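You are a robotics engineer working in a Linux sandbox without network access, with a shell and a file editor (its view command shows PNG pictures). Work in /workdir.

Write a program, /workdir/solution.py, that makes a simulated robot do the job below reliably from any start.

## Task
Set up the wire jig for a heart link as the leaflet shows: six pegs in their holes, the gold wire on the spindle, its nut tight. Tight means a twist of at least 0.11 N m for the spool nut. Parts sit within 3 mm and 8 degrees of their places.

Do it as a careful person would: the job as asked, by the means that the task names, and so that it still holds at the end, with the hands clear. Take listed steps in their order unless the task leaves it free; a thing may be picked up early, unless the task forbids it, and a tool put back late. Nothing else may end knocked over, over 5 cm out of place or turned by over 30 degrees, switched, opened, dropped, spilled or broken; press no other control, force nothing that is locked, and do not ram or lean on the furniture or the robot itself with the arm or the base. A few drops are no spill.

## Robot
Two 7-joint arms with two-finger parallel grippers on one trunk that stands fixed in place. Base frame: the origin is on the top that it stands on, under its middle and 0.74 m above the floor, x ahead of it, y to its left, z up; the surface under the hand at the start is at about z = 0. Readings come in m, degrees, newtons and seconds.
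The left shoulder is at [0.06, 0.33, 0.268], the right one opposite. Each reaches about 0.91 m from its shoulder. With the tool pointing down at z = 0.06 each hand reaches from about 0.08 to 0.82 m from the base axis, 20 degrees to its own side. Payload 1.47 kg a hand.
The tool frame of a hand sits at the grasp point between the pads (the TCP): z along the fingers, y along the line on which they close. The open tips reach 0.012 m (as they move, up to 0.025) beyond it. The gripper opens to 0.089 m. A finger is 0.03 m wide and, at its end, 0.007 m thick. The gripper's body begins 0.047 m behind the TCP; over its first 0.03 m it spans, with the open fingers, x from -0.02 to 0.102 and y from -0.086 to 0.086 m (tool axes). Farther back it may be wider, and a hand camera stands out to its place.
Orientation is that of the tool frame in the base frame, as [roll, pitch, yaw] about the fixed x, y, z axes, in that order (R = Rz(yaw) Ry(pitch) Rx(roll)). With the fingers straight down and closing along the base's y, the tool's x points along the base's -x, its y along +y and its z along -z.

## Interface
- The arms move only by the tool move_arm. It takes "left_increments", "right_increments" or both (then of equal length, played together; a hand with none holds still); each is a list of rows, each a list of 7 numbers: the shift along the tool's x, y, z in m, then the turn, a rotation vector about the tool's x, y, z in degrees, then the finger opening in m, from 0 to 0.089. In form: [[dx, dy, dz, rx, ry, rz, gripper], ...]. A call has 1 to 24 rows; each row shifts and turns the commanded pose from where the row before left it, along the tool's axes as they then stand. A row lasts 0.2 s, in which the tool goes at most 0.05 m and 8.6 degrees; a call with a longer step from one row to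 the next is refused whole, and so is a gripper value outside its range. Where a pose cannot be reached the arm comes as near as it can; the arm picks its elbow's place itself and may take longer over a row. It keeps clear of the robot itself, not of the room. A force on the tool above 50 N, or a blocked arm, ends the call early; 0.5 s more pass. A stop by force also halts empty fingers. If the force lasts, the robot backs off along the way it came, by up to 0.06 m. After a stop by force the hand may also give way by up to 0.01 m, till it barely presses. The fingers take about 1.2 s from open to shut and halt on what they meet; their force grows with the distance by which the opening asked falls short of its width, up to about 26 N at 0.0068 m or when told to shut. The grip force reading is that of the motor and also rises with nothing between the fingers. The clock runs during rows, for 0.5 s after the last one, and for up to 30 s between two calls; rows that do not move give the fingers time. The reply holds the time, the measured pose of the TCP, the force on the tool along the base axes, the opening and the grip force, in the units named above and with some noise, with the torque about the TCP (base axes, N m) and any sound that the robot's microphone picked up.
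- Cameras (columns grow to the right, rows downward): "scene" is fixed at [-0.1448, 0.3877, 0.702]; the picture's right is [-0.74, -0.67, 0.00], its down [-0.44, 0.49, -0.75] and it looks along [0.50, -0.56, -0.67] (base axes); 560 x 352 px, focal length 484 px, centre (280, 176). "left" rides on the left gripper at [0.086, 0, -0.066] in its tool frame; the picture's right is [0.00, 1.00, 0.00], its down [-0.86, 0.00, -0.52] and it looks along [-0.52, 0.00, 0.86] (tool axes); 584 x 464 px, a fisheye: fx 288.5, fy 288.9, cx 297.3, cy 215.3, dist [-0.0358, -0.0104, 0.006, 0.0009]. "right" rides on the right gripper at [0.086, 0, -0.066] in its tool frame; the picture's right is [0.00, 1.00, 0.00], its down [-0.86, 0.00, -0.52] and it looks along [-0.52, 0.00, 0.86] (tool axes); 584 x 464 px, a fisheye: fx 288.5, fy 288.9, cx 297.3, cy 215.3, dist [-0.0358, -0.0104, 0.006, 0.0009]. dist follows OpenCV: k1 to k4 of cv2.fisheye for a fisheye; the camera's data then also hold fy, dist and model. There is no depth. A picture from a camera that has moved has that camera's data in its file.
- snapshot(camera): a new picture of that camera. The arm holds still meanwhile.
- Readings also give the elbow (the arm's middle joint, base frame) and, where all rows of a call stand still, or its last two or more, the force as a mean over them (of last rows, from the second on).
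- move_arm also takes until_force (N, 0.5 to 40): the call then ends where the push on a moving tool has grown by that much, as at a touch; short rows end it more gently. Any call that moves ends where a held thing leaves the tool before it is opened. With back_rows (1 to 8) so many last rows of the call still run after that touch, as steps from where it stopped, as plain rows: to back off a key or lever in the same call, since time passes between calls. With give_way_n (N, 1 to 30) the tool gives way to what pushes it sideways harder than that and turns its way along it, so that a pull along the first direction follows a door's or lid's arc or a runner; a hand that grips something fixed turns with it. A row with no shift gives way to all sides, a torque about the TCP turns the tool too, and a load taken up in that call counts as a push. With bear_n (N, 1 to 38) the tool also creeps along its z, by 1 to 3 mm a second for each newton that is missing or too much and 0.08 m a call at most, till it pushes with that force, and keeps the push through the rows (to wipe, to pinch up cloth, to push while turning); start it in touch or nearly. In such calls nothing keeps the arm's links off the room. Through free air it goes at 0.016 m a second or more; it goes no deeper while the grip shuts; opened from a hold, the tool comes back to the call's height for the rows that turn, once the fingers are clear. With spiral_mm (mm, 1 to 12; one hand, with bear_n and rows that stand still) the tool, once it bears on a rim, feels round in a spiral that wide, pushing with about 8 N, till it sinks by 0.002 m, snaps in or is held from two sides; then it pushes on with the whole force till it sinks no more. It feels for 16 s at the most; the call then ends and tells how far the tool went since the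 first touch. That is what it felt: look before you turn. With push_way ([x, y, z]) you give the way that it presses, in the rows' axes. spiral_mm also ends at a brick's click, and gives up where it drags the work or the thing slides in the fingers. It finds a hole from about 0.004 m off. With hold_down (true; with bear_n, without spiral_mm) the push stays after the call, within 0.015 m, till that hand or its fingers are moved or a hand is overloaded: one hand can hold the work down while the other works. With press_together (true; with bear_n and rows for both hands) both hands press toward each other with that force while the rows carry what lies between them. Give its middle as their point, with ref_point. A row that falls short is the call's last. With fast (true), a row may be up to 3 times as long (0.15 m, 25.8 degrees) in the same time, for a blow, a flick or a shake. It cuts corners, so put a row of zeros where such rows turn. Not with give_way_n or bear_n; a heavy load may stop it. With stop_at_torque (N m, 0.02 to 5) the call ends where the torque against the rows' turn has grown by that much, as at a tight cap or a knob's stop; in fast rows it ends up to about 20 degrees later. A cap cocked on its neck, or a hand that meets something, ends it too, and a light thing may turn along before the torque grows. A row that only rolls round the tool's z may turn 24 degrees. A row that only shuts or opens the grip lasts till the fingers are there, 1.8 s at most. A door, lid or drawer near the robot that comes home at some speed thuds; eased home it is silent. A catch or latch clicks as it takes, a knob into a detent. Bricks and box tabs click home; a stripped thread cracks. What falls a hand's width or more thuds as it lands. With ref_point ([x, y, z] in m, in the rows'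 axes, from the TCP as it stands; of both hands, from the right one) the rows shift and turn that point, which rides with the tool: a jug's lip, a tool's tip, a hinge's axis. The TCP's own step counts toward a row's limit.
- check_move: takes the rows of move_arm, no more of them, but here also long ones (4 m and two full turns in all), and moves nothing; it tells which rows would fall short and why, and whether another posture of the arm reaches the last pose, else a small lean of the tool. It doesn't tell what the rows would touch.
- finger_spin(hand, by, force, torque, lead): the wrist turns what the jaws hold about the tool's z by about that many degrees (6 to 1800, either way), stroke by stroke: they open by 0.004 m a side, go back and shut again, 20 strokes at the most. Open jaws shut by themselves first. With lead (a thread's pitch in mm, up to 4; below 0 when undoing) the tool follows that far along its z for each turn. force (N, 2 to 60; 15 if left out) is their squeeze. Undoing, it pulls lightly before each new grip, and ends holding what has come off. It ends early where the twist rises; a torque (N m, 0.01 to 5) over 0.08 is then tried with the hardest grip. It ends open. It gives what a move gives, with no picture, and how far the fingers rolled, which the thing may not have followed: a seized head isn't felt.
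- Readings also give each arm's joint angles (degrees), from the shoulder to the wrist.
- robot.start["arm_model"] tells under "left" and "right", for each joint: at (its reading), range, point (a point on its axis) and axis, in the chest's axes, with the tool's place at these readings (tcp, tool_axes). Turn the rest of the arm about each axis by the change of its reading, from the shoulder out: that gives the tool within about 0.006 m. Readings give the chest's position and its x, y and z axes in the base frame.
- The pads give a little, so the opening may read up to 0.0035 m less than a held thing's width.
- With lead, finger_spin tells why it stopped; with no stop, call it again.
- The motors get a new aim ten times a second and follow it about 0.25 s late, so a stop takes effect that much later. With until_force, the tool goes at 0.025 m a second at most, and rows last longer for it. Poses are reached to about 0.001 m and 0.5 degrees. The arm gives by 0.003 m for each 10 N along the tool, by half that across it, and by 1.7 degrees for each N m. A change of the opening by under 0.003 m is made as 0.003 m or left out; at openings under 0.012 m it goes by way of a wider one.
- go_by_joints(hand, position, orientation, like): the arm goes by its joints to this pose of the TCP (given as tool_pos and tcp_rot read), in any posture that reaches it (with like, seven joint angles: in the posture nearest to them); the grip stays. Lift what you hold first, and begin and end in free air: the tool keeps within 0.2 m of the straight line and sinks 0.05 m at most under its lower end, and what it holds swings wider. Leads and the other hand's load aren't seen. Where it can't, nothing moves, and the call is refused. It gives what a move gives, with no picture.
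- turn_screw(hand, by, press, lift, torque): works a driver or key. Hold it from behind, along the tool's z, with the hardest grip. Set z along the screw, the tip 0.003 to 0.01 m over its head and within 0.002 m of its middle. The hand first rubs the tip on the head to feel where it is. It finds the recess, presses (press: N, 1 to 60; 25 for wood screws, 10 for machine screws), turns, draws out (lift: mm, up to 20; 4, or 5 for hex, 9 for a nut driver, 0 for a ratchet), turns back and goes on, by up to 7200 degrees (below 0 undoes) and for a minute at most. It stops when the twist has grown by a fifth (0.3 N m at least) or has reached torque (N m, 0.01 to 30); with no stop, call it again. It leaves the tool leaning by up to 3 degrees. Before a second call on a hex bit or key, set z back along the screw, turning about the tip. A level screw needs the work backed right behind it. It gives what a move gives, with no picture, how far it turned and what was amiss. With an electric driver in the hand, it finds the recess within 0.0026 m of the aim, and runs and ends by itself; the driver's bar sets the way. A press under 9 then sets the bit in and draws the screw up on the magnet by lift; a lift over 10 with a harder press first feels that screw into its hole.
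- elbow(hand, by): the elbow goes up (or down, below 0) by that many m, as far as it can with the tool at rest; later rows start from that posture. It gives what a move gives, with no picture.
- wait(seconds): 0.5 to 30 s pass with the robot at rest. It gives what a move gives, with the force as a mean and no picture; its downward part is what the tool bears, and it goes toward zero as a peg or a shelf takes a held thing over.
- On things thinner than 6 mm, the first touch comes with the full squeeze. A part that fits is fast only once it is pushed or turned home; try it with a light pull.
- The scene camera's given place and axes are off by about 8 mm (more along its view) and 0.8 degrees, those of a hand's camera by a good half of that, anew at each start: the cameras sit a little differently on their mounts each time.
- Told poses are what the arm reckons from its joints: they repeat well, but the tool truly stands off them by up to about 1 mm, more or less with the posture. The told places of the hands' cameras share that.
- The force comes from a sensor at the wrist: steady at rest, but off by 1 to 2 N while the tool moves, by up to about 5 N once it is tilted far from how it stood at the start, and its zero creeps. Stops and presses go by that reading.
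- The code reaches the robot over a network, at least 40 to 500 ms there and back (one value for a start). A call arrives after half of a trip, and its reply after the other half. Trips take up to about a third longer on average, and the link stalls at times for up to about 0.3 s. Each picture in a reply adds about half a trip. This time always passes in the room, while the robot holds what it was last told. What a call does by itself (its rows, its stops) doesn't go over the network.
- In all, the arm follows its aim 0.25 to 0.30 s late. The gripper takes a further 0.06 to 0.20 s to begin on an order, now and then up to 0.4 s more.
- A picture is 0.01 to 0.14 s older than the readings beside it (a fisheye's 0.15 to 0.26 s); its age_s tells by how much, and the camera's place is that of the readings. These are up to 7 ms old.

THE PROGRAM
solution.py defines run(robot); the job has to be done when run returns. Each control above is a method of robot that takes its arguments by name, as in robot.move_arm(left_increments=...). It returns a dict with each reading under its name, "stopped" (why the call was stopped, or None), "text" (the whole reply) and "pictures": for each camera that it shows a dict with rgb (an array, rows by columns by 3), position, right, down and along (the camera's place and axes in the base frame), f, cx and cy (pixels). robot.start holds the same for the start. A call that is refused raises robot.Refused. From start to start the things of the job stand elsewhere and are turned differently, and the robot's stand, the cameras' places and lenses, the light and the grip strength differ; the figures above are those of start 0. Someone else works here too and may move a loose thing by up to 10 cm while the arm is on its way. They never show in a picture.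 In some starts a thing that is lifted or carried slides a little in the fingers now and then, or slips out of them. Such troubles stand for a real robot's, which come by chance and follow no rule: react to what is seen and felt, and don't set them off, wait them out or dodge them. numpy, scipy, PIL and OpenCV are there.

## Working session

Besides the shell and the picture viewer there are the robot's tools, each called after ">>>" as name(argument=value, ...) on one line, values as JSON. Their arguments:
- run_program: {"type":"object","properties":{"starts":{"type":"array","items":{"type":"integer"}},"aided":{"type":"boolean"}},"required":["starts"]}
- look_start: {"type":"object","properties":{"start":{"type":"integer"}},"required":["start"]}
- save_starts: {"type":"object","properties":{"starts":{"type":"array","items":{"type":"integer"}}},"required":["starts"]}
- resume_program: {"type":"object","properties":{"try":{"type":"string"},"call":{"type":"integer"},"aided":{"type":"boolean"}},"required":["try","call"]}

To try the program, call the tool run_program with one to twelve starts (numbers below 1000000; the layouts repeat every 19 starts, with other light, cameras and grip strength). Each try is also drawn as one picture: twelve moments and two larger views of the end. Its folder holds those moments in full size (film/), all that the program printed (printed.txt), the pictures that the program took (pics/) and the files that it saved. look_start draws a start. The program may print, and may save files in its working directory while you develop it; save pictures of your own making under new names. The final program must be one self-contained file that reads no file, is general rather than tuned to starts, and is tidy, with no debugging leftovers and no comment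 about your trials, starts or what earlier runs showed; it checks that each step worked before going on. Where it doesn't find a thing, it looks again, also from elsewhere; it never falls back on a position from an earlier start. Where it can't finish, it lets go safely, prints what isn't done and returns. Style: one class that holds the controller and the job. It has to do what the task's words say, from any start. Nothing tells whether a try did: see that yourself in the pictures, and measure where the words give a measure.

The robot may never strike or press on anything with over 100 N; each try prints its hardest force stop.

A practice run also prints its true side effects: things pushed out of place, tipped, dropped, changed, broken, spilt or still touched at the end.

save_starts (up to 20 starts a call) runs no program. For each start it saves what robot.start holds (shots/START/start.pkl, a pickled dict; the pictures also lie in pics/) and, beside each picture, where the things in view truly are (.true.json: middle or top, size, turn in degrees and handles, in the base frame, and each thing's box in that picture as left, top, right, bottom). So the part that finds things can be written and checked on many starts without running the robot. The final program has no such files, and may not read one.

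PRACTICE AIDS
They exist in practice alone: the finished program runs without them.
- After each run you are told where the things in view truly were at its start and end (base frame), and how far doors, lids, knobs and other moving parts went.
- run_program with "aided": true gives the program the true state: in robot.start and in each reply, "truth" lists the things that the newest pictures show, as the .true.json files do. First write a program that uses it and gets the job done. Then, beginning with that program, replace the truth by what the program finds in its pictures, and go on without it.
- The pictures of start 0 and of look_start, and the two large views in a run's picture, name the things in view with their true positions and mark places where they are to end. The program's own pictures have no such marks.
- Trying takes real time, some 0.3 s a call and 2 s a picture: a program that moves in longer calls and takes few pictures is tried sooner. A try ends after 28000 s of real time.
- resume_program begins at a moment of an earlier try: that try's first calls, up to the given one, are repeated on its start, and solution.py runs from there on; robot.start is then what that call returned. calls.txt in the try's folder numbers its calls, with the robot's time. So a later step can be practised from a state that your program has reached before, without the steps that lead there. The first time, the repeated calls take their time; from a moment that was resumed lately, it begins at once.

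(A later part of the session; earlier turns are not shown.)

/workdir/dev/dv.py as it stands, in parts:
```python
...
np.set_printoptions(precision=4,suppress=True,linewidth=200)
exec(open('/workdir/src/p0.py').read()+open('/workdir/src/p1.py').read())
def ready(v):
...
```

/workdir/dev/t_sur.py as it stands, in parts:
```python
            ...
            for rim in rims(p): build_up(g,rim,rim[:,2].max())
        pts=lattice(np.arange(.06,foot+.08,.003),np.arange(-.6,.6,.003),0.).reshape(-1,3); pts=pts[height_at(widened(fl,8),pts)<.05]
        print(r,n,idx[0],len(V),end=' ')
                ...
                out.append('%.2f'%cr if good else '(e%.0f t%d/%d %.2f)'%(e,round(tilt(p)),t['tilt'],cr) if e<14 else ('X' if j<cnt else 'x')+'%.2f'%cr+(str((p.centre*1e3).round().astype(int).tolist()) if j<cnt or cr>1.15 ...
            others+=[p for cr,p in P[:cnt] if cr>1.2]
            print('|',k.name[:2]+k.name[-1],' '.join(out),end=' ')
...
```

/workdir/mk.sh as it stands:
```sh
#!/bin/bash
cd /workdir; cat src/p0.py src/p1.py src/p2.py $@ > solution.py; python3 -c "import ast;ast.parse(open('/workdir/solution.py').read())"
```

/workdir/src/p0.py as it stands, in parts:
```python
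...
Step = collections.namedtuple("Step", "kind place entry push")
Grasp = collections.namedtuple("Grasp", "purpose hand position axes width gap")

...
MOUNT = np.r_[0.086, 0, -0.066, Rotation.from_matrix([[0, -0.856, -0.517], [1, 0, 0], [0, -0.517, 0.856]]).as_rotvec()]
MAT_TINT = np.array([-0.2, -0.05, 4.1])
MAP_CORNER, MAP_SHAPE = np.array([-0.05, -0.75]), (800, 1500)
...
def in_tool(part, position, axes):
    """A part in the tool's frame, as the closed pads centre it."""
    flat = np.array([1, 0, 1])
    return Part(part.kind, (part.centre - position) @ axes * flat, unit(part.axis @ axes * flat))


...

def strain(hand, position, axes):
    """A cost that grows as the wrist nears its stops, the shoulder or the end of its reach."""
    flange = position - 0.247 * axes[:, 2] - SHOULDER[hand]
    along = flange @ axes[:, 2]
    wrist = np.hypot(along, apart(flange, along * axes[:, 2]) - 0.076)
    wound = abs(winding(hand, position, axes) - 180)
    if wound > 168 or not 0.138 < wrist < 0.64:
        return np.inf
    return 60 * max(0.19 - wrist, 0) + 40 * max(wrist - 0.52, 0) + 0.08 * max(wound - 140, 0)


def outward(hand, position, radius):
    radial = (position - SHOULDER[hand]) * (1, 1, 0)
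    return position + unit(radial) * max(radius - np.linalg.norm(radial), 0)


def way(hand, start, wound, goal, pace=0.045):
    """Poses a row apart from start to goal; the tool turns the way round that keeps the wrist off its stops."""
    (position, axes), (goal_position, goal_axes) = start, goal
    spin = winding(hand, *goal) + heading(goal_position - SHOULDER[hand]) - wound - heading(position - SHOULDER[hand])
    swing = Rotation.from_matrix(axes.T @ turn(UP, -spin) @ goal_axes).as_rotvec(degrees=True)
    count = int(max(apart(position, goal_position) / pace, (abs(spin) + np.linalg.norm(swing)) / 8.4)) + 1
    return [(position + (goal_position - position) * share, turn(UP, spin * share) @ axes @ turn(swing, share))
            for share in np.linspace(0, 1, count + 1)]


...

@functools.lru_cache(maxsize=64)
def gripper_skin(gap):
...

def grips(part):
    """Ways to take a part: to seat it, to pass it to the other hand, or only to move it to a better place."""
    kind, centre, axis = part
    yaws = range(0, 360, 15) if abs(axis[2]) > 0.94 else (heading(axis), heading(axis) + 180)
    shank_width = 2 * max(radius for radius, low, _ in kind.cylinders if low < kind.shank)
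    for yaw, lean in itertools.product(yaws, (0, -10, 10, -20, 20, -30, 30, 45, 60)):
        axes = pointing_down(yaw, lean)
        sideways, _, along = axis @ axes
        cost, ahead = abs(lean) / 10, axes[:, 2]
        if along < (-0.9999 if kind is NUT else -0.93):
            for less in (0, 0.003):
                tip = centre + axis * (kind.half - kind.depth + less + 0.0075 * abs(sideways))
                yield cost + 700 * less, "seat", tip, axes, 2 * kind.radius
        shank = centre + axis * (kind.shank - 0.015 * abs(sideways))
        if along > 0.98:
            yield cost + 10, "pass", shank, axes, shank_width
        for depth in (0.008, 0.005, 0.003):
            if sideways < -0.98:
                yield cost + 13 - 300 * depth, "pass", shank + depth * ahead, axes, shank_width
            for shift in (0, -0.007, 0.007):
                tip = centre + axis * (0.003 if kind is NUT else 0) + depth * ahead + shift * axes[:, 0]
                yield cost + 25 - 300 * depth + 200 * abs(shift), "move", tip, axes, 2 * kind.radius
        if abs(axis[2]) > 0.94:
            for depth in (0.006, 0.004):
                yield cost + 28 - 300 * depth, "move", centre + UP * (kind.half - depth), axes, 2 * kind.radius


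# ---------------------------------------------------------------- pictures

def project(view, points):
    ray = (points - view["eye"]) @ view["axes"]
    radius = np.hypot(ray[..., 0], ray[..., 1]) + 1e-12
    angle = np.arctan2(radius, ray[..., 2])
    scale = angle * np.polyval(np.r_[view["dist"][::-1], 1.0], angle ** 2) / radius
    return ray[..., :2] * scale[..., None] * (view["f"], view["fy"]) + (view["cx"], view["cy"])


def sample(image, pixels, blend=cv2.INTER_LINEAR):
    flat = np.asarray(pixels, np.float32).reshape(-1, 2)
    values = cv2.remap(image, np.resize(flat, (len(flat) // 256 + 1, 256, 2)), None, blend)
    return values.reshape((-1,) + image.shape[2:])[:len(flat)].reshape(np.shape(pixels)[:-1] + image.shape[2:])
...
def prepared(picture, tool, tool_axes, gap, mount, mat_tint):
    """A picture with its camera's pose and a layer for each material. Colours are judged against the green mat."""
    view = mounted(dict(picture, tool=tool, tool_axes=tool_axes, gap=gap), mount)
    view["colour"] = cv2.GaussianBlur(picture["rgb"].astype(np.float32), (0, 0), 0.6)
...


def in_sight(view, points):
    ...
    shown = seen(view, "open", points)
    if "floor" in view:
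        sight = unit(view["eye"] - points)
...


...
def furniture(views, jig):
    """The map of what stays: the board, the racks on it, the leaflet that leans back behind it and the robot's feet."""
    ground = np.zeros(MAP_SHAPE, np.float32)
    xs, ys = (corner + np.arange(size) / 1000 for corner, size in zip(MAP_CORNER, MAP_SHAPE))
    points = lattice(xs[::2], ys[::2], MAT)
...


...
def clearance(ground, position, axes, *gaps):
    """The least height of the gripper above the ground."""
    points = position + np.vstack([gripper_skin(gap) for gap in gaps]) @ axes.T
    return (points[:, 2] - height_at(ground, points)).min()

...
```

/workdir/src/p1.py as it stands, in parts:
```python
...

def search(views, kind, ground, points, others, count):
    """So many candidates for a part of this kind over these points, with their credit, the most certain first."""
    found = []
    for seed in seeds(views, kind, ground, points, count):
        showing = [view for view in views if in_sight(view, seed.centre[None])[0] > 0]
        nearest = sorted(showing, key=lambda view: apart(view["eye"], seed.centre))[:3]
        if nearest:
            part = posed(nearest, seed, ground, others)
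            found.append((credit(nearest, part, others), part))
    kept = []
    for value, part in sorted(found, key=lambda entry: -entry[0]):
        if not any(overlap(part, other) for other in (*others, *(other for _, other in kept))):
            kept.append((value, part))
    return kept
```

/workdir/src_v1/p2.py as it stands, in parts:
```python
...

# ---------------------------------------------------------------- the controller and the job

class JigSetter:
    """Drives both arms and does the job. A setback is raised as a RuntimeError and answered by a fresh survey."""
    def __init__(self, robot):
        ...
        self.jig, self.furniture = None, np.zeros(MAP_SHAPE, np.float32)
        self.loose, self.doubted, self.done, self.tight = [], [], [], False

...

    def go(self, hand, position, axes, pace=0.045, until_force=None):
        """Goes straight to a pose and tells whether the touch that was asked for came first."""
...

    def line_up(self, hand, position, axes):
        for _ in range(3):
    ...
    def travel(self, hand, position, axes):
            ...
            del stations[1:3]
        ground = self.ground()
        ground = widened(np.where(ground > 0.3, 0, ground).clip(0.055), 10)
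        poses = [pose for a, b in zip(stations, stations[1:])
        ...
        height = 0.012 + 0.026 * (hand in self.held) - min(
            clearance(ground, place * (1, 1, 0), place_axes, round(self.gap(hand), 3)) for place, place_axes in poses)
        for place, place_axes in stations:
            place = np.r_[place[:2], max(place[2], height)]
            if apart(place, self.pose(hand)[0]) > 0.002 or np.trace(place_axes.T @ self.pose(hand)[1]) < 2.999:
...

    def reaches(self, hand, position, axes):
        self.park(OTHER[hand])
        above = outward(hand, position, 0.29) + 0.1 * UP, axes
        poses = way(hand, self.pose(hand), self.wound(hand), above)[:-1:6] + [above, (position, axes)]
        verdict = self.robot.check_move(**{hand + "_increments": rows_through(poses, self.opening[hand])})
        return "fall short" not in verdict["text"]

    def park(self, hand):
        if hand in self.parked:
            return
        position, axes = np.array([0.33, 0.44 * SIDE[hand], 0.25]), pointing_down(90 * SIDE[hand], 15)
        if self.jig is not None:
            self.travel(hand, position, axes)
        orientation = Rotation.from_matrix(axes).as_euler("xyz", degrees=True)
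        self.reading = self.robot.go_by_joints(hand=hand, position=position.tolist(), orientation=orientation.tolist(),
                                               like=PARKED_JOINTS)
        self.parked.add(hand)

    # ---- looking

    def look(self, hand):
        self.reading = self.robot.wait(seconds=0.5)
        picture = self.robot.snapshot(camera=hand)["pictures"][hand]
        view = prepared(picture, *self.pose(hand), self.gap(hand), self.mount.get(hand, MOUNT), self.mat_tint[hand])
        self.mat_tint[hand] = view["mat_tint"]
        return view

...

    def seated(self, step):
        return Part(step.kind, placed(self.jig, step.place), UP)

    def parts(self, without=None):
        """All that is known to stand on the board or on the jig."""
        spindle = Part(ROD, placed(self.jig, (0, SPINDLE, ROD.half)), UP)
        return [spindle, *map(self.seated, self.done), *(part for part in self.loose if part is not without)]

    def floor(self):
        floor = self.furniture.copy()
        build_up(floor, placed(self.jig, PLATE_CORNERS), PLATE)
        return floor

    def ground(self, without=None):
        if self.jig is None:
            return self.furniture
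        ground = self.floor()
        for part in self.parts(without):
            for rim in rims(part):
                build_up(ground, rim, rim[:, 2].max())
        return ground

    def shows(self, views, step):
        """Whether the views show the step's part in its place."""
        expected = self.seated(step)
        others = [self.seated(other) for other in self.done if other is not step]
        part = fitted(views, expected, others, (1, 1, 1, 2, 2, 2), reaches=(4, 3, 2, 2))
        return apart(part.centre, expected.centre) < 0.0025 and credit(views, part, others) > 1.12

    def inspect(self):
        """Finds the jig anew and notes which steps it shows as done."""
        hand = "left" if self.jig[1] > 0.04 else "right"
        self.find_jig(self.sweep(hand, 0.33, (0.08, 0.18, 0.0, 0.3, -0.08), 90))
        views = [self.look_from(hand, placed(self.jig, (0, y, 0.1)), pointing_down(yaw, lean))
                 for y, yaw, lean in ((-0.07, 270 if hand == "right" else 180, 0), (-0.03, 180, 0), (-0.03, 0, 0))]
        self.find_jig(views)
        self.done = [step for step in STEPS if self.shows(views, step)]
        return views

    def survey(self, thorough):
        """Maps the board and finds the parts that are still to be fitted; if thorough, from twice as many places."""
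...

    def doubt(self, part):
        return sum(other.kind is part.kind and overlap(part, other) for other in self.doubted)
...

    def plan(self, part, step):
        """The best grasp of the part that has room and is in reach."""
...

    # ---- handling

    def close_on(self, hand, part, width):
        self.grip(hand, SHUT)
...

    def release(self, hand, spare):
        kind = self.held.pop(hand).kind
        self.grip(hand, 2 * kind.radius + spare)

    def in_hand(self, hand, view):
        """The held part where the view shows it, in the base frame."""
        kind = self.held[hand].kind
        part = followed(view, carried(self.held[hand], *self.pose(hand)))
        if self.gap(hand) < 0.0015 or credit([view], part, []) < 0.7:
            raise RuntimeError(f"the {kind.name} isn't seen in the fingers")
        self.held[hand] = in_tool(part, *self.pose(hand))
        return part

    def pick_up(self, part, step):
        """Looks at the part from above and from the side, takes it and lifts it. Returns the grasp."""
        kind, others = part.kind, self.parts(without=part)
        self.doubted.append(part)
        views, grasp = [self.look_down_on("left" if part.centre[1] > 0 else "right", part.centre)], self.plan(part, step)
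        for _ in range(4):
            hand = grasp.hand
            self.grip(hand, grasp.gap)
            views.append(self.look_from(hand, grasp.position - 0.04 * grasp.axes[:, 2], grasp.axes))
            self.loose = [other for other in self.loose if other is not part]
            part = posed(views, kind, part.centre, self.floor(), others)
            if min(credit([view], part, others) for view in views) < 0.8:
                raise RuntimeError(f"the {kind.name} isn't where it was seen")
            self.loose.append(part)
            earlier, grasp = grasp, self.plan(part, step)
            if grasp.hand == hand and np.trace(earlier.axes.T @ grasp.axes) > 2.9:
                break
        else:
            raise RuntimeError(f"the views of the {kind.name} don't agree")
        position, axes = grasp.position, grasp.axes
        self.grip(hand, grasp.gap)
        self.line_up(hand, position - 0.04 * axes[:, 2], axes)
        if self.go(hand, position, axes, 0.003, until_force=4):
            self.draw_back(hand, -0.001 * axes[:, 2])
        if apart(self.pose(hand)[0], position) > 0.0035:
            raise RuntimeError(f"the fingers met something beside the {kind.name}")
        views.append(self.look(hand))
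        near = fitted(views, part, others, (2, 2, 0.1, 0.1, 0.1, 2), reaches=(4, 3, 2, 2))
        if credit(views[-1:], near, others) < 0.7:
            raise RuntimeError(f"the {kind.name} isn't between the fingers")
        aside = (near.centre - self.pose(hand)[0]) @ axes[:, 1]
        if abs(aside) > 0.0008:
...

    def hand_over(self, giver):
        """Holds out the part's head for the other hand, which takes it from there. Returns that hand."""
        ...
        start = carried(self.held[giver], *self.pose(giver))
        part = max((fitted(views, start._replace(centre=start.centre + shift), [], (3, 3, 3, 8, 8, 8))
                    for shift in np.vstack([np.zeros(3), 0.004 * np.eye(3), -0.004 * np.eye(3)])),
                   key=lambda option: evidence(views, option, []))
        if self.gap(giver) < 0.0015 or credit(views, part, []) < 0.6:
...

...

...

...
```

View /workdir/a.png

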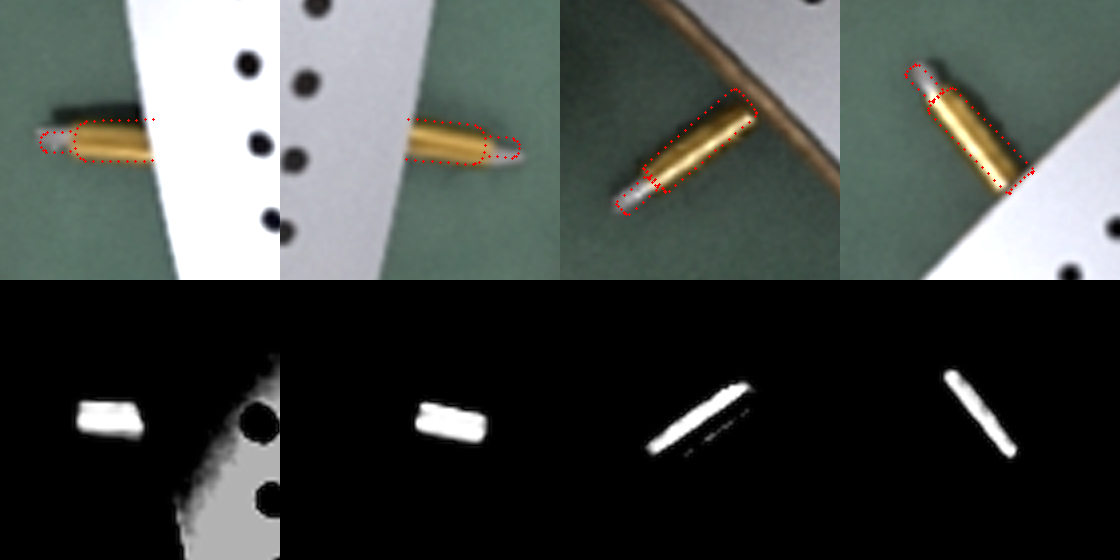

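```bash
cd /workdir && python3 - <<'E'
p=open('src/p0.py').read()
p=p.replace('''Grasp = collections.namedtuple("Grasp", "purpose hand position axes width gap")''','''Grasp = collections.namedtuple("Grasp", "purpose hand position axes width gap")''')
p=p.replace('''    """A part in the tool's frame, as the closed pads centre it."""
    flat = np.array([1, 0, 1])
    return Part(part.kind, (part.centre - position) @ axes * flat, unit(part.axis @ axes * flat))
''','''    """A part in the tool's frame, as the closed pads centre it and square it."""
    flat, axis = np.array([1, 0, 1]), part.axis @ axes
    return Part(part.kind, (part.centre - position) @ axes * flat, unit(axis * (flat if abs(axis[1]) < 0.9 else 1 - flat)))
''')
a=p.index('def strain('); b=p.index('def way(')
p=p[:a]+'''def strain(hand, position, axes):
    """A cost that grows as the wrist nears its stops, its shoulder, the other arm or the end of its reach."""
    flange = position - 0.247 * axes[:, 2]
    along = (flange - SHOULDER[hand]) @ axes[:, 2]
    wrist = np.hypot(along, apart(flange - SHOULDER[hand], along * axes[:, 2]) - 0.076)
    wound = abs(winding(hand, position, axes) - 180)
    room = min(apart(point[:2], SHOULDER[OTHER[hand]][:2]) for point in (position, flange))
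    if wound > 168 or not 0.138 < wrist < 0.64 or room < 0.205:
        return np.inf
    return 60 * max(0.19 - wrist, 0) + 40 * max(wrist - 0.52, 0) + 0.08 * max(wound - 140, 0) + 60 * max(0.25 - room, 0)


def outward(hand, position, radius):
    radial = (position - SHOULDER[hand]) * (1, 1, 0)
    return position + unit(radial) * max(radius - np.linalg.norm(radial), 0)


def risen(hand, position, height):
    """The position raised to a height; close to its base the arm has to go outward as it rises."""
    rise = max(height - position[2], 0)
    return outward(hand, position + rise * UP, min(apart(position[:2], SHOULDER[hand][:2]) + 0.6 * rise, 0.17))


'''+p[b:]
a=p.index('def grips('); b=p.index('# ---------------------------------------------------------------- pictures')
p=p[:a]+'''def grips(part):
    """Ways to take a part so that it can be seated, or passed to the other hand: cost, purpose, tip, axes, width."""
    kind, centre, axis = part
    yaws = range(0, 360, 15) if abs(axis[2]) > 0.94 else (heading(axis), heading(axis) + 180)
    shank_width = 2 * max(radius for radius, low, _ in kind.cylinders if low < kind.shank)
    for yaw, lean in itertools.product(yaws, (0, -10, 10, -20, 20, -30, 30, 45, 60)):
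        axes = pointing_down(yaw, lean)
        sideways, askew, along = axis @ axes
        cost = abs(lean) / 10 + 20 * abs(askew)
        if along < (-0.9999 if kind is NUT else -0.93):
            for less in (0, 0.003):
                tip = centre + axis * (kind.half - kind.depth + less + 0.0075 * abs(sideways))
                yield cost + 700 * less, "seat", tip, axes, 2 * kind.radius
        shank = centre + axis * (kind.shank - 0.015 * abs(sideways))
        if along > 0.98:
            yield cost + 10, "pass", shank, axes, shank_width
        if sideways < -0.98:
            for depth in (0.008, 0.005, 0.003):
                yield cost + 13 - 300 * depth, "pass", shank + depth * axes[:, 2], axes, shank_width


def laying(held):
    """The cost of setting a held part down and the tool's lean for it: upright if it can be, else level or inverted."""
    upright, options = np.degrees(np.arctan2(held.axis[0], -held.axis[2])), []
    for turned, cost in ((0, 0), (90, 5), (-90, 5), (180, 8), (-180, 8)):
        lean = np.clip(upright + turned, -30, 60)
        left = abs(upright + turned - lean)
        options.append((cost + abs(lean) / 30 + left * (1 if held.kind.pin and not turned else 0.12), lean))
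    return min(options)


def makeshift_grips(part):
    """Ways to take a part anyhow, so as to set it down where it can be taken better."""
    kind, centre, axis = part
    hull = rims(part).reshape(-1, 3) - centre
    spine = axis * np.concatenate([np.linspace(low, high, 7) for radius, low, high in kind.cylinders
                                   if radius > kind.radius - 0.001])[:, None]
    for yaw, lean in itertools.product(range(0, 360, 15), (0, -15, 15, -30, 30, 45)):
        axes = pointing_down(heading(axis) + yaw, lean)
        askew, across, (x, _, z) = abs(axis @ axes[:, 1]), hull @ axes[:, 1], (spine @ axes).T
        cost = abs(lean) / 10 + 20 * askew * (1.15 - askew) + laying(in_tool(part, centre, axes))[0]
        for shift, depth in itertools.product((0, -0.007, 0.007, -0.0125, 0.0125), (0.008, 0.005, 0.003, -0.002, -0.008)):
            share = np.mean((abs(x - shift) < 0.0135) & (z < depth - 0.0015))
            if share > 0.25:
                tip = centre + axes @ (shift, (across.min() + across.max()) / 2, depth)
                yield cost + 6 * (1 - share) - 300 * depth + 250 * abs(shift), "move", tip, axes, np.ptp(across)


'''+p[b:]
p=p.replace("points = position + np.vstack([gripper_skin(gap) for gap in gaps]) @ axes.T","points = position + np.vstack([gripper_skin(round(gap, 3)) for gap in gaps]) @ axes.T")
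p=p.replace("@functools.lru_cache(maxsize=64)","@functools.lru_cache(maxsize=None)")
open('src/p0.py','w').write(p)

p=open('src/p1.py').read()
a=p.index('def search(')
p=p[:a]+'''def search(views, kind, ground, points, others, count):
    """Candidates for a part of this kind over these points, each with its credit, the most certain first.

    Credit is taken off for standing beyond the board, where the leaflet's pictures and the robot look like parts,
    and for touching a part of the same colour, whose rim may be all that is seen.
    """
    found, kept = [], []
    for seed in seeds(views, kind, ground, points, count):
        showing = [view for view in views if in_sight(view, seed.centre[None])[0] > 0]
        nearest = sorted(showing, key=lambda view: apart(view["eye"], seed.centre))[:3]
        if nearest:
            part = posed(nearest, seed, ground, others)
            level = height_at(nearest[0]["floor"], part.centre[None])[0]
            astray = abs(level - np.array([MAT, RACK, PLATE])).min() > 1e-5
            touching = any(other.kind is not kind and set(other.kind.colours) & set(kind.colours) and
                           apart(other.centre[:2], part.centre[:2]) < other.kind.radius + 0.006 for other in others)
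            found.append((credit(nearest, part, others) - 0.3 * astray - 0.3 * touching, part))
    for value, part in sorted(found, key=lambda entry: -entry[0]):
        if not any(overlap(part, other) for other in (*others, *(other for _, other in kept))):
            kept.append((value, part))
    return kept


def followed(view, part):
    """A held part fitted to the view. That tells depth poorly, so the part is held to the likeliest ways of sliding."""
    closing = view["tool_axes"][:, 1]
    frame = np.column_stack([np.cross(closing, part.axis), closing, part.axis])
    trials = [((across, 0, 0), 0, (2, 0.5, 0.05, 0.3, 0.3, 0.3), 0) for across in (0, -0.003, 0.003)]
    trials += [((0, 0, along), 0, (0.05, 0.5, 2, 0.3, 0.3, 0.3), 1) for along in (-0.002, -0.005, -0.008)]
    trials += [((0, 0, along), tilt, (3, 0.5, 3, 0.3, 10, 0.3), 14) for along in (0, -0.005) for tilt in (0, -15, 15)]
    options = []
    for shift, tilt, spread, cost in trials:
        start = Part(part.kind, part.centre + frame @ shift, turn(closing, tilt) @ part.axis)
        option = fitted([view], start, [], spread, frame, (4, 3, 2, 2))
        across, _, along = (option.centre - part.centre) @ frame * 1000
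        cost += np.clip(3 * (abs(across) - 1), 0, 6) + np.clip(3 * along, 0, 6) + 0.5 * max(-along - 2, 0)
        options.append((evidence([view], option, []) - cost, option))
    return max(options, key=lambda option: option[0])[1]
'''
open('src/p1.py','w').write(p)
E
cat > dev/t_fol.py <<'E'
from dv import *
import collections
R=collections.defaultdict(list)
for run in sorted(glob.glob('/workdir/runs/01[01]_*')) if len(sys.argv)<2 else sys.argv[1:]:
    run=run.split('/')[-1]; vs=load(run); held=None; n=0
    for i,v in enumerate(vs):
        if 'seat' not in v['tag'] or not v['held']: held=None; continue
        if held is None: held=des(v['held']); n=0
        n+=1
        if n>2: continue
        V=ready(v); p=carried(held,v['tool'],v['tool_axes']); q=followed(V,p); held=in_tool(q,v['tool'],v['tool_axes'])
        ts=[t for t in v['truth'] if KN.get(t['name']) is p.kind]
        if not ts: continue
        t=min(ts,key=lambda t:apart(np.array(t['centre']),p.centre))
        e0,e=((mid(x)-t['centre'])@v['tool_axes']*1e3 for x in (p,q))
        if n==2: R[p.kind.name].append(e)
        if abs(e[0])>1.1 or abs(e[2])>1.3 or abs(tilt(q)-t['tilt'])>2.5 or apart(e0,e)>1.2: print(run,i,p.kind.name,'prior',e0.round(1),round(tilt(p)),'fit',e.round(1),round(tilt(q)),'true',t['tilt'],'cr %.2f'%credit([V],q,[]))
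for k,e in R.items(): print(k,len(e),np.median(e,0),np.median(np.abs(e),0))
E
cd dev && time python3 t_fol.py
```

```text
010_start1 80 slim peg prior [-1.9  0.1  0.3] 0 fit [-1.9 -0.1  4. ] 0 true 8 cr 1.59
010_start1 81 slim peg prior [-2.3 -0.1  4.2] 4 fit [-2.  -0.8  4.2] 4 true 4 cr 1.71
010_start1 87 medium peg prior [-2.  -0.1  7.9] 0 fit [-2.5 -0.3 10.8] 0 true 9 cr 0.92
010_start1 88 medium peg prior [-2.4  0.2 11.1] 7 fit [-3.2 -0.3 15.8] 7 true 2 cr 1.08
010_start1 94 medium peg prior [-1.1 -0.4  2.1] 0 fit [-1.9 -0.3  2.1] 0 true 1 cr 1.66
010_start1 95 medium peg prior [-1.1 -0.6  1.8] 2 fit [-1.3 -0.4  1.8] 2 true 2 cr 1.64
011_start0 25 large peg prior [-0.2  0.6 -2. ] 0 fit [-0.2  0.6 -0.2] 0 true 1 cr 1.51
011_start0 34 large peg prior [-0.4 -0.6 -1.8] 0 fit [-0.1 -1.  -1.8] 0 true 0 cr 0.96
011_start0 63 large peg prior [ 2.2  0.4 -0.6] 0 fit [ 1.1  0.2 -0.5] 0 true 5 cr 1.18
011_start0 64 large peg prior [ 1.   0.2 -0.6] 0 fit [ 1.1  0.4 -0.6] 0 true 5 cr 1.10
011_start11 40 large peg prior [ 3.3  0.8 -0.2] 0 fit [ 0.3  1.  -0.2] 0 true 5 cr 1.66
011_start11 41 large peg prior [ 0.7  0.6 -0.9] 7 fit [ 0.6  0.6 -0.9] 7 true 2 cr 1.32
011_start11 100 slim peg prior [-1.4  0.1  0.8] 0 fit [-1.4  0.2  1. ] 0 true 0 cr 1.46
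011_start11 128 spool nut prior [-1.1  0.3  0. ] 0 fit [-1.1  0.3  0. ] 0 true 0 cr 1.70
011_start14 52 slim peg prior [ 0.6  0.5 -8.9] 0 fit [-0.6  0.4 -0.6] 0 true 8 cr 1.56
011_start14 53 slim peg prior [-0.3  0.1 -0.6] 6 fit [-1.3 -0.3  6.4] 6 true 2 cr 1.58
011_start3 66 slim peg prior [ 1.2 -0.1  0.4] 0 fit [ 1.2 -0.3  0.4] 0 true 0 cr 1.64
011_start4 61 slim peg prior [0.1 0.1 6.2] 0 fit [0.1 0.5 6.2] 0 true 176 cr 1.26
011_start4 62 slim peg prior [-0.2  0.4  5.5] 0 fit [-0.2  0.3 10.3] 0 true 176 cr 1.50
011_start5 39 slim peg prior [-0.9  0.4 -0.1] 0 fit [-1.1  0.6  0.9] 0 true 0 cr 1.65
011_start5 40 slim peg prior [-1.  -0.1  1.2] 0 fit [-1.1 -0.3  1.3] 0 true 0 cr 1.66
011_start5 77 spool prior [-5.5  0.3 -5.9] 0 fit [-5.3  0.3 -5.9] 1 true 19 cr 1.41
011_start5 78 spool prior [-5.6  0.3 -5.8] 0 fit [-5.5  0.3 -5.8] 0 true 18 cr 1.40
011_start7 47 large peg prior [ 1.1  0.7 -1.4] 0 fit [ 0.7  0.8 -1.4] 0 true 4 cr 1.04
011_start7 48 large peg prior [ 0.3  0.6 -1.3] 3 fit [-1.8  0.9 -1.3] 3 true 1 cr 1.17
large peg 21 [ 0.3411 -0.1691  0.2966] [0.5169 0.4809 0.4762]
slim peg 15 [ 0.1204 -0.2514  0.6294] [0.7131 0.2836 0.6294]
medium peg 10 [-0.1704  0.2637  0.1838] [0.414  0.2906 0.3622]
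spool 5 [ 0.2148  0.5907 -0.0088] [0.3173 0.5907 0.3178]
spool nut 2 [-0.6714  0.3363 -0.2897] [0.6714 0.3363 0.3357]
real	0m11.987s
user	0m11.201s
sys	0m0.688s
```

```bash
cd /workdir && python3 - <<'E'
p=open('src/p2.py').read()
p=p[p.index('\n\n# ---------------------------------------------------------------- the controller'):]
def sub(a,b,new):
    global p
    i=p.index(a); j=p.index(b,i) if b else len(p)
    p=p[:i]+new+p[j:]
def rep(a,b):
    global p
    assert p.count(a)==1,(a,p.count(a)); p=p.replace(a,b)
rep("self.loose, self.doubted, self.done, self.tight = [], [], [], False","self.loose, self.doubted, self.done = [], [], []\n        self.threaded, self.tight = None, False")
sub("    def go(self","    def line_up",'''    def rows_to(self, hand, position, axes, pace=0.045):
        return rows_through(way(hand, self.pose(hand), self.wound(hand), (position, axes), pace), self.opening[hand])

    def go(self, hand, position, axes, pace=0.045, until_force=None):
        """Goes straight to a pose and tells whether the touch that was asked for came first."""
        for _ in range(8):
            rows = self.rows_to(hand, position, axes, pace)
            self.play(hand, rows[:24], **({"until_force": until_force} if until_force else {}))
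            if self.reading["stopped"] or len(rows) <= 24:
                break
        stopped = self.reading["stopped"] or ""
        if until_force and stopped and "left the tool" not in stopped:
            return True
        if stopped or apart(self.pose(hand)[0], position) > 0.006:
            raise RuntimeError(f"the {hand} arm fell short: {stopped or 'out of reach'}")
        return False

''')
rep("place * (1, 1, 0), place_axes, round(self.gap(hand), 3))","place * (1, 1, 0), place_axes, self.gap(hand))")
rep("place = np.r_[place[:2], max(place[2], height)]","place = risen(hand, place, height)")
sub("    def reaches(self","    # ---- looking",'''    def reaches(self, hand, position, axes):
        self.park(OTHER[hand])
        above = outward(hand, position, 0.29) + 0.1 * UP, axes
        poses = way(hand, self.pose(hand), self.wound(hand), above)[:-1:6] + [above]
        poses += [(place, axes) for place in (risen(hand, position, 0.13), position - 0.04 * axes[:, 2], position,
                                              risen(hand, position, position[2] + 0.018))]
        verdict = self.robot.check_move(**{hand + "_increments": rows_through(poses, self.opening[hand])})
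        return "fall short" not in verdict["text"]

    def park(self, hand):
        """Takes the arm aside and into its usual posture, also where a joint at its stop bars the straight way."""
        if hand in self.parked:
            return
        position, axes = np.array([0.33, 0.44 * SIDE[hand], 0.25]), pointing_down(90 * SIDE[hand], 15)
        try:
            if self.jig is not None:
                self.travel(hand, position, axes)
        except RuntimeError:
            here, here_axes = self.pose(hand)
            self.play(hand, self.rows_to(hand, risen(hand, here, 0.24), here_axes))
        orientation = Rotation.from_matrix(axes).as_euler("xyz", degrees=True)
        self.reading = self.robot.go_by_joints(hand=hand, position=position.tolist(), orientation=orientation.tolist(),
                                               like=PARKED_JOINTS)
        self.parked.add(hand)

''')
rep('''        self.mat_tint[hand] = view["mat_tint"]
        return view''','''        self.mat_tint[hand] = view["mat_tint"]
        return view if self.jig is None else dict(view, floor=self.floor())''')
sub("    def seated(self","    def doubt(",'''    def seated(self, step):
        return Part(step.kind, placed(self.jig, step.place), UP)

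    def fixed(self):
        """The spindle and the parts that are in their places."""
        return [Part(ROD, placed(self.jig, (0, SPINDLE, ROD.half)), UP), *map(self.seated, self.done)]

    def others(self, part=None):
        return self.fixed() + [other for other in self.loose if other is not part]

    def floor(self):
        floor = self.furniture.copy()
        if self.jig is not None:
            build_up(floor, placed(self.jig, PLATE_CORNERS), PLATE)
        return floor

    def ground(self, parts):
        ground = self.floor()
        for rim in itertools.chain(*map(rims, parts)):
            build_up(ground, rim, rim[:, 2].max())
        return ground

    def shown(self, views, step, rise=0.0):
        """The step's part as the views show it in its place, or so much above it; None where they don't."""
        expected = Part(step.kind, self.seated(step).centre + rise * UP, UP)
        others = [self.seated(other) for other in self.done if other is not step]
        part = fitted(views, expected, others, (1, 1, 1, 2, 2, 2), reaches=(4, 3, 2, 2))
        return part if apart(part.centre, expected.centre) < 0.0025 and credit(views, part, others) > 1.12 else None

    def inspect(self):
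        """Finds the jig anew and notes which steps it shows as done."""
        hand = "left" if self.jig[1] > 0.04 else "right"
        self.find_jig(self.sweep(hand, 0.33, (0.08, 0.18, 0.0, 0.3, -0.08), 90))
        views = [self.look_from(hand, placed(self.jig, (0, y, 0.1)), pointing_down(yaw, lean))
                 for y, yaw, lean in ((-0.07, 270 if hand == "right" else 180, 0), (-0.03, 180, 0), (-0.03, 0, 0))]
        self.find_jig(views)
        nuts = [self.shown(views, STEPS[-1], rise) for rise in (0, 0.003, 0.006, 0.009)]
        self.threaded, self.tight = next(filter(None, nuts), None), self.tight and bool(nuts[0])
        self.done = [step for step in STEPS[:-1] if self.shown(views, step)] + [STEPS[-1]] * self.tight
        return views

    def survey(self):
        """Maps the board and finds the parts that are still to be fitted, from more and more places if need be."""
        views, pending = self.inspect(), [step.kind for step in STEPS if step not in self.done]
        if self.threaded and not self.tight:
            pending.pop()
        for stations, least in SWEEPS if pending else ():
            views += [view for hand in SIDE for view in self.sweep(hand, *stations)]
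            self.furniture, foot = furniture(views, self.jig)
            floor, ground, self.loose = self.floor(), self.ground(self.fixed()[1:]), []
            views = [dict(view, floor=floor) for view in views]
            points = lattice(np.arange(0.06, foot + 0.05, 0.003), np.arange(-0.6, 0.6, 0.003), 0.0).reshape(-1, 3)
            points = points[height_at(widened(floor, 4), points) < 0.04]
            for kind in filter(pending.count, (SPOOL, NUT, LARGE, MEDIUM, SLIM)):
                found = search(views, kind, ground, points, self.others(), pending.count(kind) + 4)
                found = [part for value, part in found if value > least]
                self.loose += sorted(found, key=self.doubt)[:pending.count(kind)]
            if sum(part.kind is pending[0] and not self.doubt(part) for part in self.loose) == pending.count(pending[0]):
                break

''')
rep("        ground = self.ground()\n        ground = widened(","        ground = self.ground(self.others() if self.jig is not None else ())\n        ground = widened(")
sub("    def plan(self","    # ---- handling",'''    def options(self, part, ways):
        """These ways to grip the part as grasps of either hand, with the costs that are quickly told."""
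        openings = [(0.016, 0, 0), (0.009, 0, 1), (0.005, 0, 3)]
        if abs(part.axis[2]) < 0.1:
            openings += [(0.012, 0.0035, 3.5), (0.012, -0.0035, 3.5)]
        for (cost, purpose, tip, axes, width), hand in itertools.product(ways, SIDE):
            position = tip - tip_reach(width) * axes[:, 2]
            cost += strain(hand, position, axes) + 5 * max(-SIDE[hand] * position[1], 0)
            cost += abs(winding(hand, position, axes) - self.wound(hand)) / 200 + 0.5 * (hand in self.parked)
            for spare, aside, penalty in openings:
                gap = max(width, 2 * part.kind.radius * (purpose == "pass")) + spare
                yield cost + penalty, Grasp(purpose, hand, position + aside * axes[:, 1], axes, width, gap)

    def plan(self, part, step):
        """The best grasp of the part that has room and is in reach; a makeshift one only where there is no other."""
        grounds, seatings, reached = margins(self.ground(self.others(part))), {}, {}
        for ways in (grips, makeshift_grips):
            least, best = np.inf, None
            for cost, grasp in sorted(self.options(part, ways(part)), key=lambda option: option[0]):
                if cost >= least:
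                    break
                purpose, hand, position, axes, width, gap = grasp
                for back in (0, 0.02):
                    if cost < least:
                        cost += crowding(grounds, position - back * axes[:, 2], axes, gap, width) / (1 + 100 * back)
                if cost < least and purpose == "seat":
                    held = in_tool(part, position, axes)
                    key = hand, *held.centre.round(3), *held.axis.round(1)
                    if key not in seatings:
                        seatings[key] = self.seating(hand, held, step, grounds)[0]
                    cost += seatings[key]
                if cost < least - 0.1:
                    key = hand, *axes.ravel().round(2)
                    if key not in reached:
                        reached[key] = self.reaches(hand, position, axes)
                    if reached[key]:
                        least, best = cost, grasp
            if best:
                return best
        raise RuntimeError(f"the {part.kind.name} can't be reached")

''')
sub("    def close_on(self","    def release(",'''    def close_on(self, hand, part, width=None):
        """Shuts the fingers on the part and checks that they hold something, of this width if one is given."""
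        self.grip(hand, SHUT)
        self.reading = self.robot.wait(seconds=0.5)
        if self.gap(hand) < 0.0015 or width and not -0.0035 < self.gap(hand) - width < 0.002:
            self.grip(hand, min(max(self.gap(hand), 2 * part.kind.radius) + 0.008, OPEN))
            raise RuntimeError(f"the fingers didn't close on the {part.kind.name}")
        self.held[hand] = in_tool(part, *self.pose(hand))

''')
sub("    def release(self","    def in_hand",'''    def release(self, hand, spare):
        self.grip(hand, min(max(self.gap(hand), 2 * self.held.pop(hand).kind.radius) + spare, OPEN))

''')
sub("    def in_hand(self","    def hand_over",'''    def in_hand(self, hand, view):
        """Notes how the view shows the held part to sit in the fingers."""
        part = followed(view, carried(self.held[hand], *self.pose(hand)))
        if self.gap(hand) < 0.0015 or credit([view], part, []) < 0.6:
            raise RuntimeError(f"the {part.kind.name} isn't seen in the fingers")
        self.held[hand] = in_tool(part, *self.pose(hand))

    def close_look(self, part, step):
        """Looks at the part from above and from where it is to be taken. Returns the views, its pose and the grasp."""
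        others, ground = self.others(part), self.ground(self.fixed()[1:])
        views, grasp = [self.look_down_on("left" if part.centre[1] > 0 else "right", part.centre)], None
        for _ in range(5):
            self.loose = [other for other in self.loose if other is not part]
            part = posed(views, part, ground, others, 4 if grasp else 10)
            if credit(views, part, others) < (0.9 if grasp else 0.6):
                raise RuntimeError(f"the {part.kind.name} isn't where it was seen")
            self.loose.append(part)
            earlier, grasp = grasp, self.plan(part, step)
            if earlier and grasp.hand == earlier.hand and np.trace(earlier.axes.T @ grasp.axes) > 2.9:
                return views, part, grasp
            self.grip(grasp.hand, min(grasp.gap, OPEN))
            views.append(self.look_from(grasp.hand, grasp.position - 0.04 * grasp.axes[:, 2], grasp.axes))
        raise RuntimeError(f"the views of the {part.kind.name} don't agree")

    def reach_in(self, grasp):
        _, hand, position, axes, _, gap = grasp
        self.grip(hand, min(gap, OPEN))
        self.line_up(hand, position - 0.04 * axes[:, 2], axes)
        if self.go(hand, position, axes, 0.003, until_force=4):
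            self.draw_back(hand, -0.001 * axes[:, 2])
        if apart(self.pose(hand)[0], position) > 0.0035:
            raise RuntimeError("the fingers met something on their way in")

    def pick_up(self, part, step):
        """Takes the part and lifts it. Returns the grasp. A part that can't be taken stays in doubt."""
        self.doubted.append(part)
        views, part, grasp = self.close_look(part, step)
        hand, closing = grasp.hand, grasp.axes[:, 1]
        self.reach_in(grasp)
        near = fitted(views + [self.look(hand)], part, self.others(part), (2, 2, 0.1, 0.1, 0.1, 2), reaches=(4, 3, 2, 2))
        aside = (near.centre - part.centre + grasp.position - self.pose(hand)[0]) @ closing
        if abs(aside) > 0.0008:
            self.draw_back(hand, aside * closing)
        self.close_on(hand, near, None if grasp.purpose == "move" else grasp.width)
        self.loose.pop()
        self.doubted.pop()
        position, axes = self.pose(hand)
        self.go(hand, risen(hand, position, position[2] + 0.018), axes, 0.004)
        return grasp

    def put_down(self, hand):
        """Sets the held part down on a roomy spot of the mat, well within the arms' reach."""
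        held, ground = self.held[hand], self.ground(self.others())
        room = cv2.distanceTransform((abs(ground - MAT) < 0.001).astype(np.uint8), cv2.DIST_L2, 3) / 1000
        spots = lattice(np.arange(0.2, 0.46, 0.015), np.arange(-0.48, 0.48, 0.015), MAT).reshape(-1, 3)
        costs = 6 * apart(spots, self.pose(hand)[0]) - 150 * np.minimum(height_at(room, spots), 0.065)
        costs += sum(60 * np.maximum(0.26 - apart(spots[:, :2], middle[:2]), 0) for middle in SHOULDER.values())
        options, grounds, lean = [], margins(ground), laying(held)[1]
        for k, yaw in itertools.product(np.argsort(costs)[:200:4], range(0, 360, 30)):
            axes = pointing_down(yaw, lean)
            part = carried(held, np.zeros(3), axes)
            height = max(-underside(part), 0.001 - (gripper_skin(round(self.gap(hand), 3)) @ axes[2]).min())
            position = spots[k] - part.centre * (1, 1, 0) + height * UP
            turning = abs(winding(hand, position, axes) - self.wound(hand)) / 200
            options.append((costs[k] + strain(hand, position, axes) + turning, position, axes))
        for cost, position, axes in sorted(options, key=lambda option: option[0]):
            roomy = crowding(grounds, position + 0.002 * UP, axes, min(self.gap(hand) + 0.025, OPEN)) == 0
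            if cost < np.inf and roomy and self.reaches(hand, position, axes):
                self.travel(hand, position, axes)
                self.go(hand, position + 0.004 * UP, axes, 0.01, until_force=3) or \\
                    self.go(hand, position, axes, 0.001, until_force=2)
                self.loose.append(carried(held, *self.pose(hand)))
                break
        self.release(hand, 0.012)
        self.draw_back(hand, -0.04 * self.pose(hand)[1][:, 2], 0.01)

''')
rep('''        part = max((fitted(views, start._replace(centre=start.centre + shift), [], (3, 3, 3, 8, 8, 8))
                    for shift in np.vstack([np.zeros(3), 0.004 * np.eye(3), -0.004 * np.eye(3)])),
                   key=lambda option: evidence(views, option, []))
''','''        options = [(fitted(views, start._replace(centre=start.centre + shift), [], (3, 3, 3, free, free, free)), cost)
                   for shift in np.vstack([np.zeros(3), 0.004 * np.eye(3), -0.004 * np.eye(3)])
                   for free, cost in ((0.1, 0), (8, 15))]
        part, _ = max(options, key=lambda option: loose_evidence(views, option[0], []) - option[1])
''')
rep('''        self.park(giver)
        return taker''','''        self.park(giver)
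        self.park(taker)
        return taker''')
sub("    def fetch(self","    def over_place",'''    def fetch(self, step):
        """Gets a part for the step into a hand with its head toward the wrist. Returns that hand."""
        for _ in range(5):
            parts = [part for part in self.loose if part.kind is step.kind]
            if not parts:
                raise RuntimeError(f"no {step.kind.name} is seen")
            on_jig = lambda part: height_at(self.floor(), part.centre[None])[0] > RACK + 0.001
            grasp = self.pick_up(min(parts, key=lambda part: 3 * self.doubt(part) - 4 * on_jig(part) - part.axis[2]), step)
            if grasp.purpose != "move":
                return self.hand_over(grasp.hand) if grasp.purpose == "pass" else grasp.hand
            self.put_down(grasp.hand)
        raise RuntimeError(f"the {step.kind.name} won't lie so that it can be taken")

''')
sub("    def seat(self",None,'''    def sunk(self, hand, step):
        return step.entry + self.jig[2] - PLATE - underside(carried(self.held[hand], *self.pose(hand)))

    def bring(self, hand, step):
        """Carries the held part to just above its place, wherever the jig now stands. Returns the tool's axes."""
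        for _ in range(3):
            cost, axes = self.seating(hand, self.held[hand], step, margins(self.ground(self.others())))
            if cost == np.inf:
                raise RuntimeError(f"there is no room to set the {step.kind.name} in")
            self.park(OTHER[hand])
            self.travel(hand, *self.over_place(hand, step, 0.02, axes))
            (position, _), expected = self.pose(hand), self.jig
            self.in_hand(hand, self.find_jig(self.look_from(hand, position + rise * UP, axes) for rise in (0, 0.06)))
            if apart(self.jig[:3], expected[:3]) < 0.005:
                break
        self.travel(hand, *self.over_place(hand, step, 0.02, axes))
        self.go(hand, *self.over_place(hand, step, 0.006, axes), 0.004, until_force=4)
        return axes

    def seat(self, hand, step):
        """Sets the held part on. A touch on the rim tells how it sits in the fingers, and so mends the next aim."""
        axes, home = self.bring(hand, step), max(0.65 * step.push, step.push - 0.006)
        for attempt in range(5):
            view = self.look(hand)
            pose, count = fit_jig(view, self.jig)
            if count < 6 or apart(pose[:3], self.jig[:3]) > 0.004:
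                raise RuntimeError("the jig isn't where it was seen")
            self.jig = pose
            self.in_hand(hand, view)
            self.line_up(hand, *self.over_place(hand, step, 0.003, axes))
            self.go(hand, *self.over_place(hand, step, -0.003, axes), 0.0008, until_force=4) or \\
                self.go(hand, *self.over_place(hand, step, -step.push - 0.003, axes), 0.0015, until_force=4)
            sunk = self.sunk(hand, step)
            if sunk < min(home, 0.0065):
                held, sight = self.held[hand], self.held[hand].centre - self.mount[hand][:3]
                self.held[hand] = held._replace(centre=held.centre + sight * sunk / (axes[2] @ sight))
            if sunk < home and (attempt % 2 or sunk > 0.0065):
                self.play(hand, [[0] * 6 + [SHUT]] * 2, bear_n=8, spiral_mm=3, push_way=(-axes[2]).tolist())
            if self.sunk(hand, step) >= home:
                return
            self.draw_back(hand, (0.005 + max(self.sunk(hand, step), 0)) * UP, 0.004)
        raise RuntimeError(f"the {step.kind.name} doesn't go on")

    def tighten(self, hand, lead):
        """Runs the nut between the fingers down until it is tight."""
        self.held.pop(hand, None)
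        for _ in range(4):
            self.reading = self.robot.finger_spin(hand=hand, by=900, force=15, torque=NUT_TORQUE, lead=lead)
            self.tight = "rose to the torque" in (self.reading["stopped"] or "")
            if self.tight:
                break
        self.grip(hand, 2 * NUT.radius + 0.012)

    def do(self, step):
        if step.kind is NUT and self.threaded:
            grasp = self.plan(self.threaded, step)
            hand, rise = grasp.hand, self.threaded.centre[2] - self.seated(step).centre[2]
            self.park(OTHER[hand])
            self.travel(hand, grasp.position, grasp.axes)
            self.reach_in(grasp)
            self.tighten(hand, NUT_LEAD if rise > 0.002 else 0.1)
        else:
            hand = self.fetch(step)
            self.seat(hand, step)
            self.tighten(hand, NUT_LEAD) if step.kind is NUT else self.release(hand, 0.006)
        self.draw_back(hand, 0.035 * UP, 0.006)
        if step.kind is NUT and not self.tight:
            raise RuntimeError("the nut doesn't get tight")
        if not self.shown([self.look(hand)], step):
            raise RuntimeError(f"the {step.kind.name} isn't seen in its place")
        self.done.append(step)

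    def clear_hands(self):
        """Sets down what is still held and parks both arms."""
        self.reading = self.robot.wait(seconds=1)
        for hand in sorted(SIDE, key=lambda hand: hand in self.held):
            self.park(hand)
            if hand in self.held and self.gap(hand) > 0.0015:
                self.put_down(hand)
                self.park(hand)
            self.held.pop(hand, None)

    def go_on(self):
        """Takes stock and does the steps that are left, in their order."""
        self.clear_hands()
        for hand in SIDE:
            if hand not in self.mount:
                self.calibrate(hand)
        self.survey()
        for step in STEPS:
            if step not in self.done:
                self.do(step)
        self.inspect()

    def attempt(self, action):
        try:
            action()
        except (RuntimeError, self.robot.Refused) as setback:
            print(f"Setback: {setback}.")
            return False
        return True

    def work(self):
        furthest, fruitless = 0, 0
        while len(self.done) < len(STEPS) and fruitless < 8:
            self.attempt(self.go_on)
            fruitless = 0 if len(self.done) > furthest else fruitless + 1
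            furthest = max(furthest, len(self.done))
        any(self.attempt(self.clear_hands) for _ in range(3))
        missing = [step.kind.name for step in STEPS if step not in self.done]
        print("Not done: " + ", ".join(missing) + "." if missing else "The jig is set up and its nut is tight.")


def run(robot):
    JigSetter(robot).work()
''')
open('src/p2.py','w').write(p)
p=open('src/p0.py').read()
rep("MAT_TINT = ","# Rounds of the survey: the hands' stations (x, each y to their own side, yaw) and the least credit for a part.\nSWEEPS = (((0.33, (0.08, 0.26, 0.44), 90), 1.1), ((0.25, (0.45, 0.15, 0.0), 135), 0.95),\n          ((0.35, (0.0, 0.17, 0.34, 0.51), 180), 0.75))\nMAT_TINT = ")
open('src/p0.py','w').write(p)
E
grep -n "def in_hand" -A3 src/p2.py | head; grep -h "left the tool" runs/011*/log.txt | head -3
```

```text
277:    def in_hand(self, hand, view):
278-        """Notes how the view shows the held part to sit in the fingers."""
279-        part = followed(view, carried(self.held[hand], *self.pose(hand)))
280-        if self.gap(hand) < 0.0015 or credit([view], part, []) < 0.6:
[616s v84]    stop left [291.9   9.9 120.3] [-0.7, 0.2, -0.6] stopped in row 8 (left hand): the held thing left the tool; the comman | 
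[616s v84] SETBACK RuntimeError('the left arm fell short: stopped in row 8 (left hand): the held thing left the tool; the commanded pose is now the measured one')
[200s v24]    stop right [362.1 -74.3 119.1] [-0.1, -0.1, 0.3] stopped in row 4 (right hand): the held thing left the tool; the comma | 
```

```bash
cd /workdir && python3 - <<'E'
p=open('src/p0.py').read()
def rep(a,b):
    global p
    assert p.count(a)==1,(a,p.count(a)); p=p.replace(a,b)
rep('if "floor" in view:','if view["floor"] is not None:')
rep("tool_axes=tool_axes, gap=gap), mount)","tool_axes=tool_axes, gap=gap, floor=None), mount)")
rep('''    ground = np.zeros(MAP_SHAPE, np.float32)
    xs, ys''','''    ground, views = np.zeros(MAP_SHAPE, np.float32), [dict(view, floor=None) for view in views]
    xs, ys''')
open('src/p0.py','w').write(p)
s=open('dev/t_sur.py').read().replace("np.arange(.06,foot+.08,.003)","np.arange(.06,foot+.05,.003)").replace("widened(fl,8),pts)<.05","widened(fl,4),pts)<.04").replace("if cr>1.2]","if cr>1.1]").replace("cr>1.15","cr>1.0")
open('dev/t_sur.py','w').write(s)
E
cd dev; python3 -m cProfile -s cumtime t_sur.py 011_start4:0 | head -36 | cut -c1-170
```

```text
011_start4 0 13 9 | spl 1.84 x0.65 | spt 1.45 x0.97 | lag 1.81 1.72 x0.99 | meg 1.56 1.47 x0.92 | slg 1.68 1.64 x0.79 44s
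         17601521 function calls (17583239 primitive calls) in 44.971 seconds

   Ordered by: cumulative time

   ncalls  tottime  percall  cumtime  percall filename:lineno(function)
    511/1    0.018    0.000   44.977   44.977 {built-in method builtins.exec}
        1    0.002    0.002   44.977   44.977 t_sur.py:1(<module>)
        5    0.002    0.000   42.676    8.535 <string>:721(search)
       28    0.017    0.001   24.259    0.866 <string>:682(posed)
     1689    0.733    0.000   20.692    0.012 <string>:555(fitted)
        5    0.049    0.010   18.093    3.619 <string>:631(seeds)
    12075    2.078    0.000   12.619    0.001 <string>:514(outline)
    13418    1.886    0.000   12.488    0.001 <string>:312(in_sight)
       63    0.174    0.003   12.001    0.190 <string>:323(consensus)
       90    0.027    0.000   10.815    0.120 <string>:639(<genexpr>)
      378    0.006    0.000   10.716    0.028 <string>:651(settled)
    59792    7.122    0.000    9.636    0.000 <string>:255(project)
      145    0.232    0.002    9.102    0.063 <string>:604(likeness)
12236/10175    0.166    0.000    7.984    0.001 {built-in method builtins.sum}
   133096    0.714    0.000    6.992    0.000 <string>:263(sample)
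     1572    0.006    0.000    6.249    0.004 <string>:608(<genexpr>)
     1048    3.043    0.003    6.243    0.006 <string>:592(silhouettes)
    80786    0.094    0.000    5.995    0.000 <string>:421(height_at)
    13985    0.045    0.000    5.836    0.000 <string>:269(seen)
    11727    0.555    0.000    5.352    0.000 <string>:539(edges)
      378    0.001    0.000    3.509    0.009 <string>:676(loose_evidence)
     1437    0.005    0.000    3.507    0.002 <string>:678(<genexpr>)
    66794    1.085    0.000    3.475    0.000 numeric.py:1556(cross)
   170959    1.059    0.000    3.364    0.000 _linalg.py:2623(norm)
   133096    3.066    0.000    3.066    0.000 {remap}
   303201    3.055    0.000    3.055    0.000 {method 'reduce' of 'numpy.ufunc' objects}
    34426    0.384    0.000    2.993    0.000 <string>:491(flanks)
    80795    2.560    0.000    2.560    0.000 <string>:417(cells)
    17990    1.020    0.000    2.421    0.000 <string>:499(hidden)
    46908    1.138    0.000    2.396    0.000 <string>:545(<genexpr>)
```

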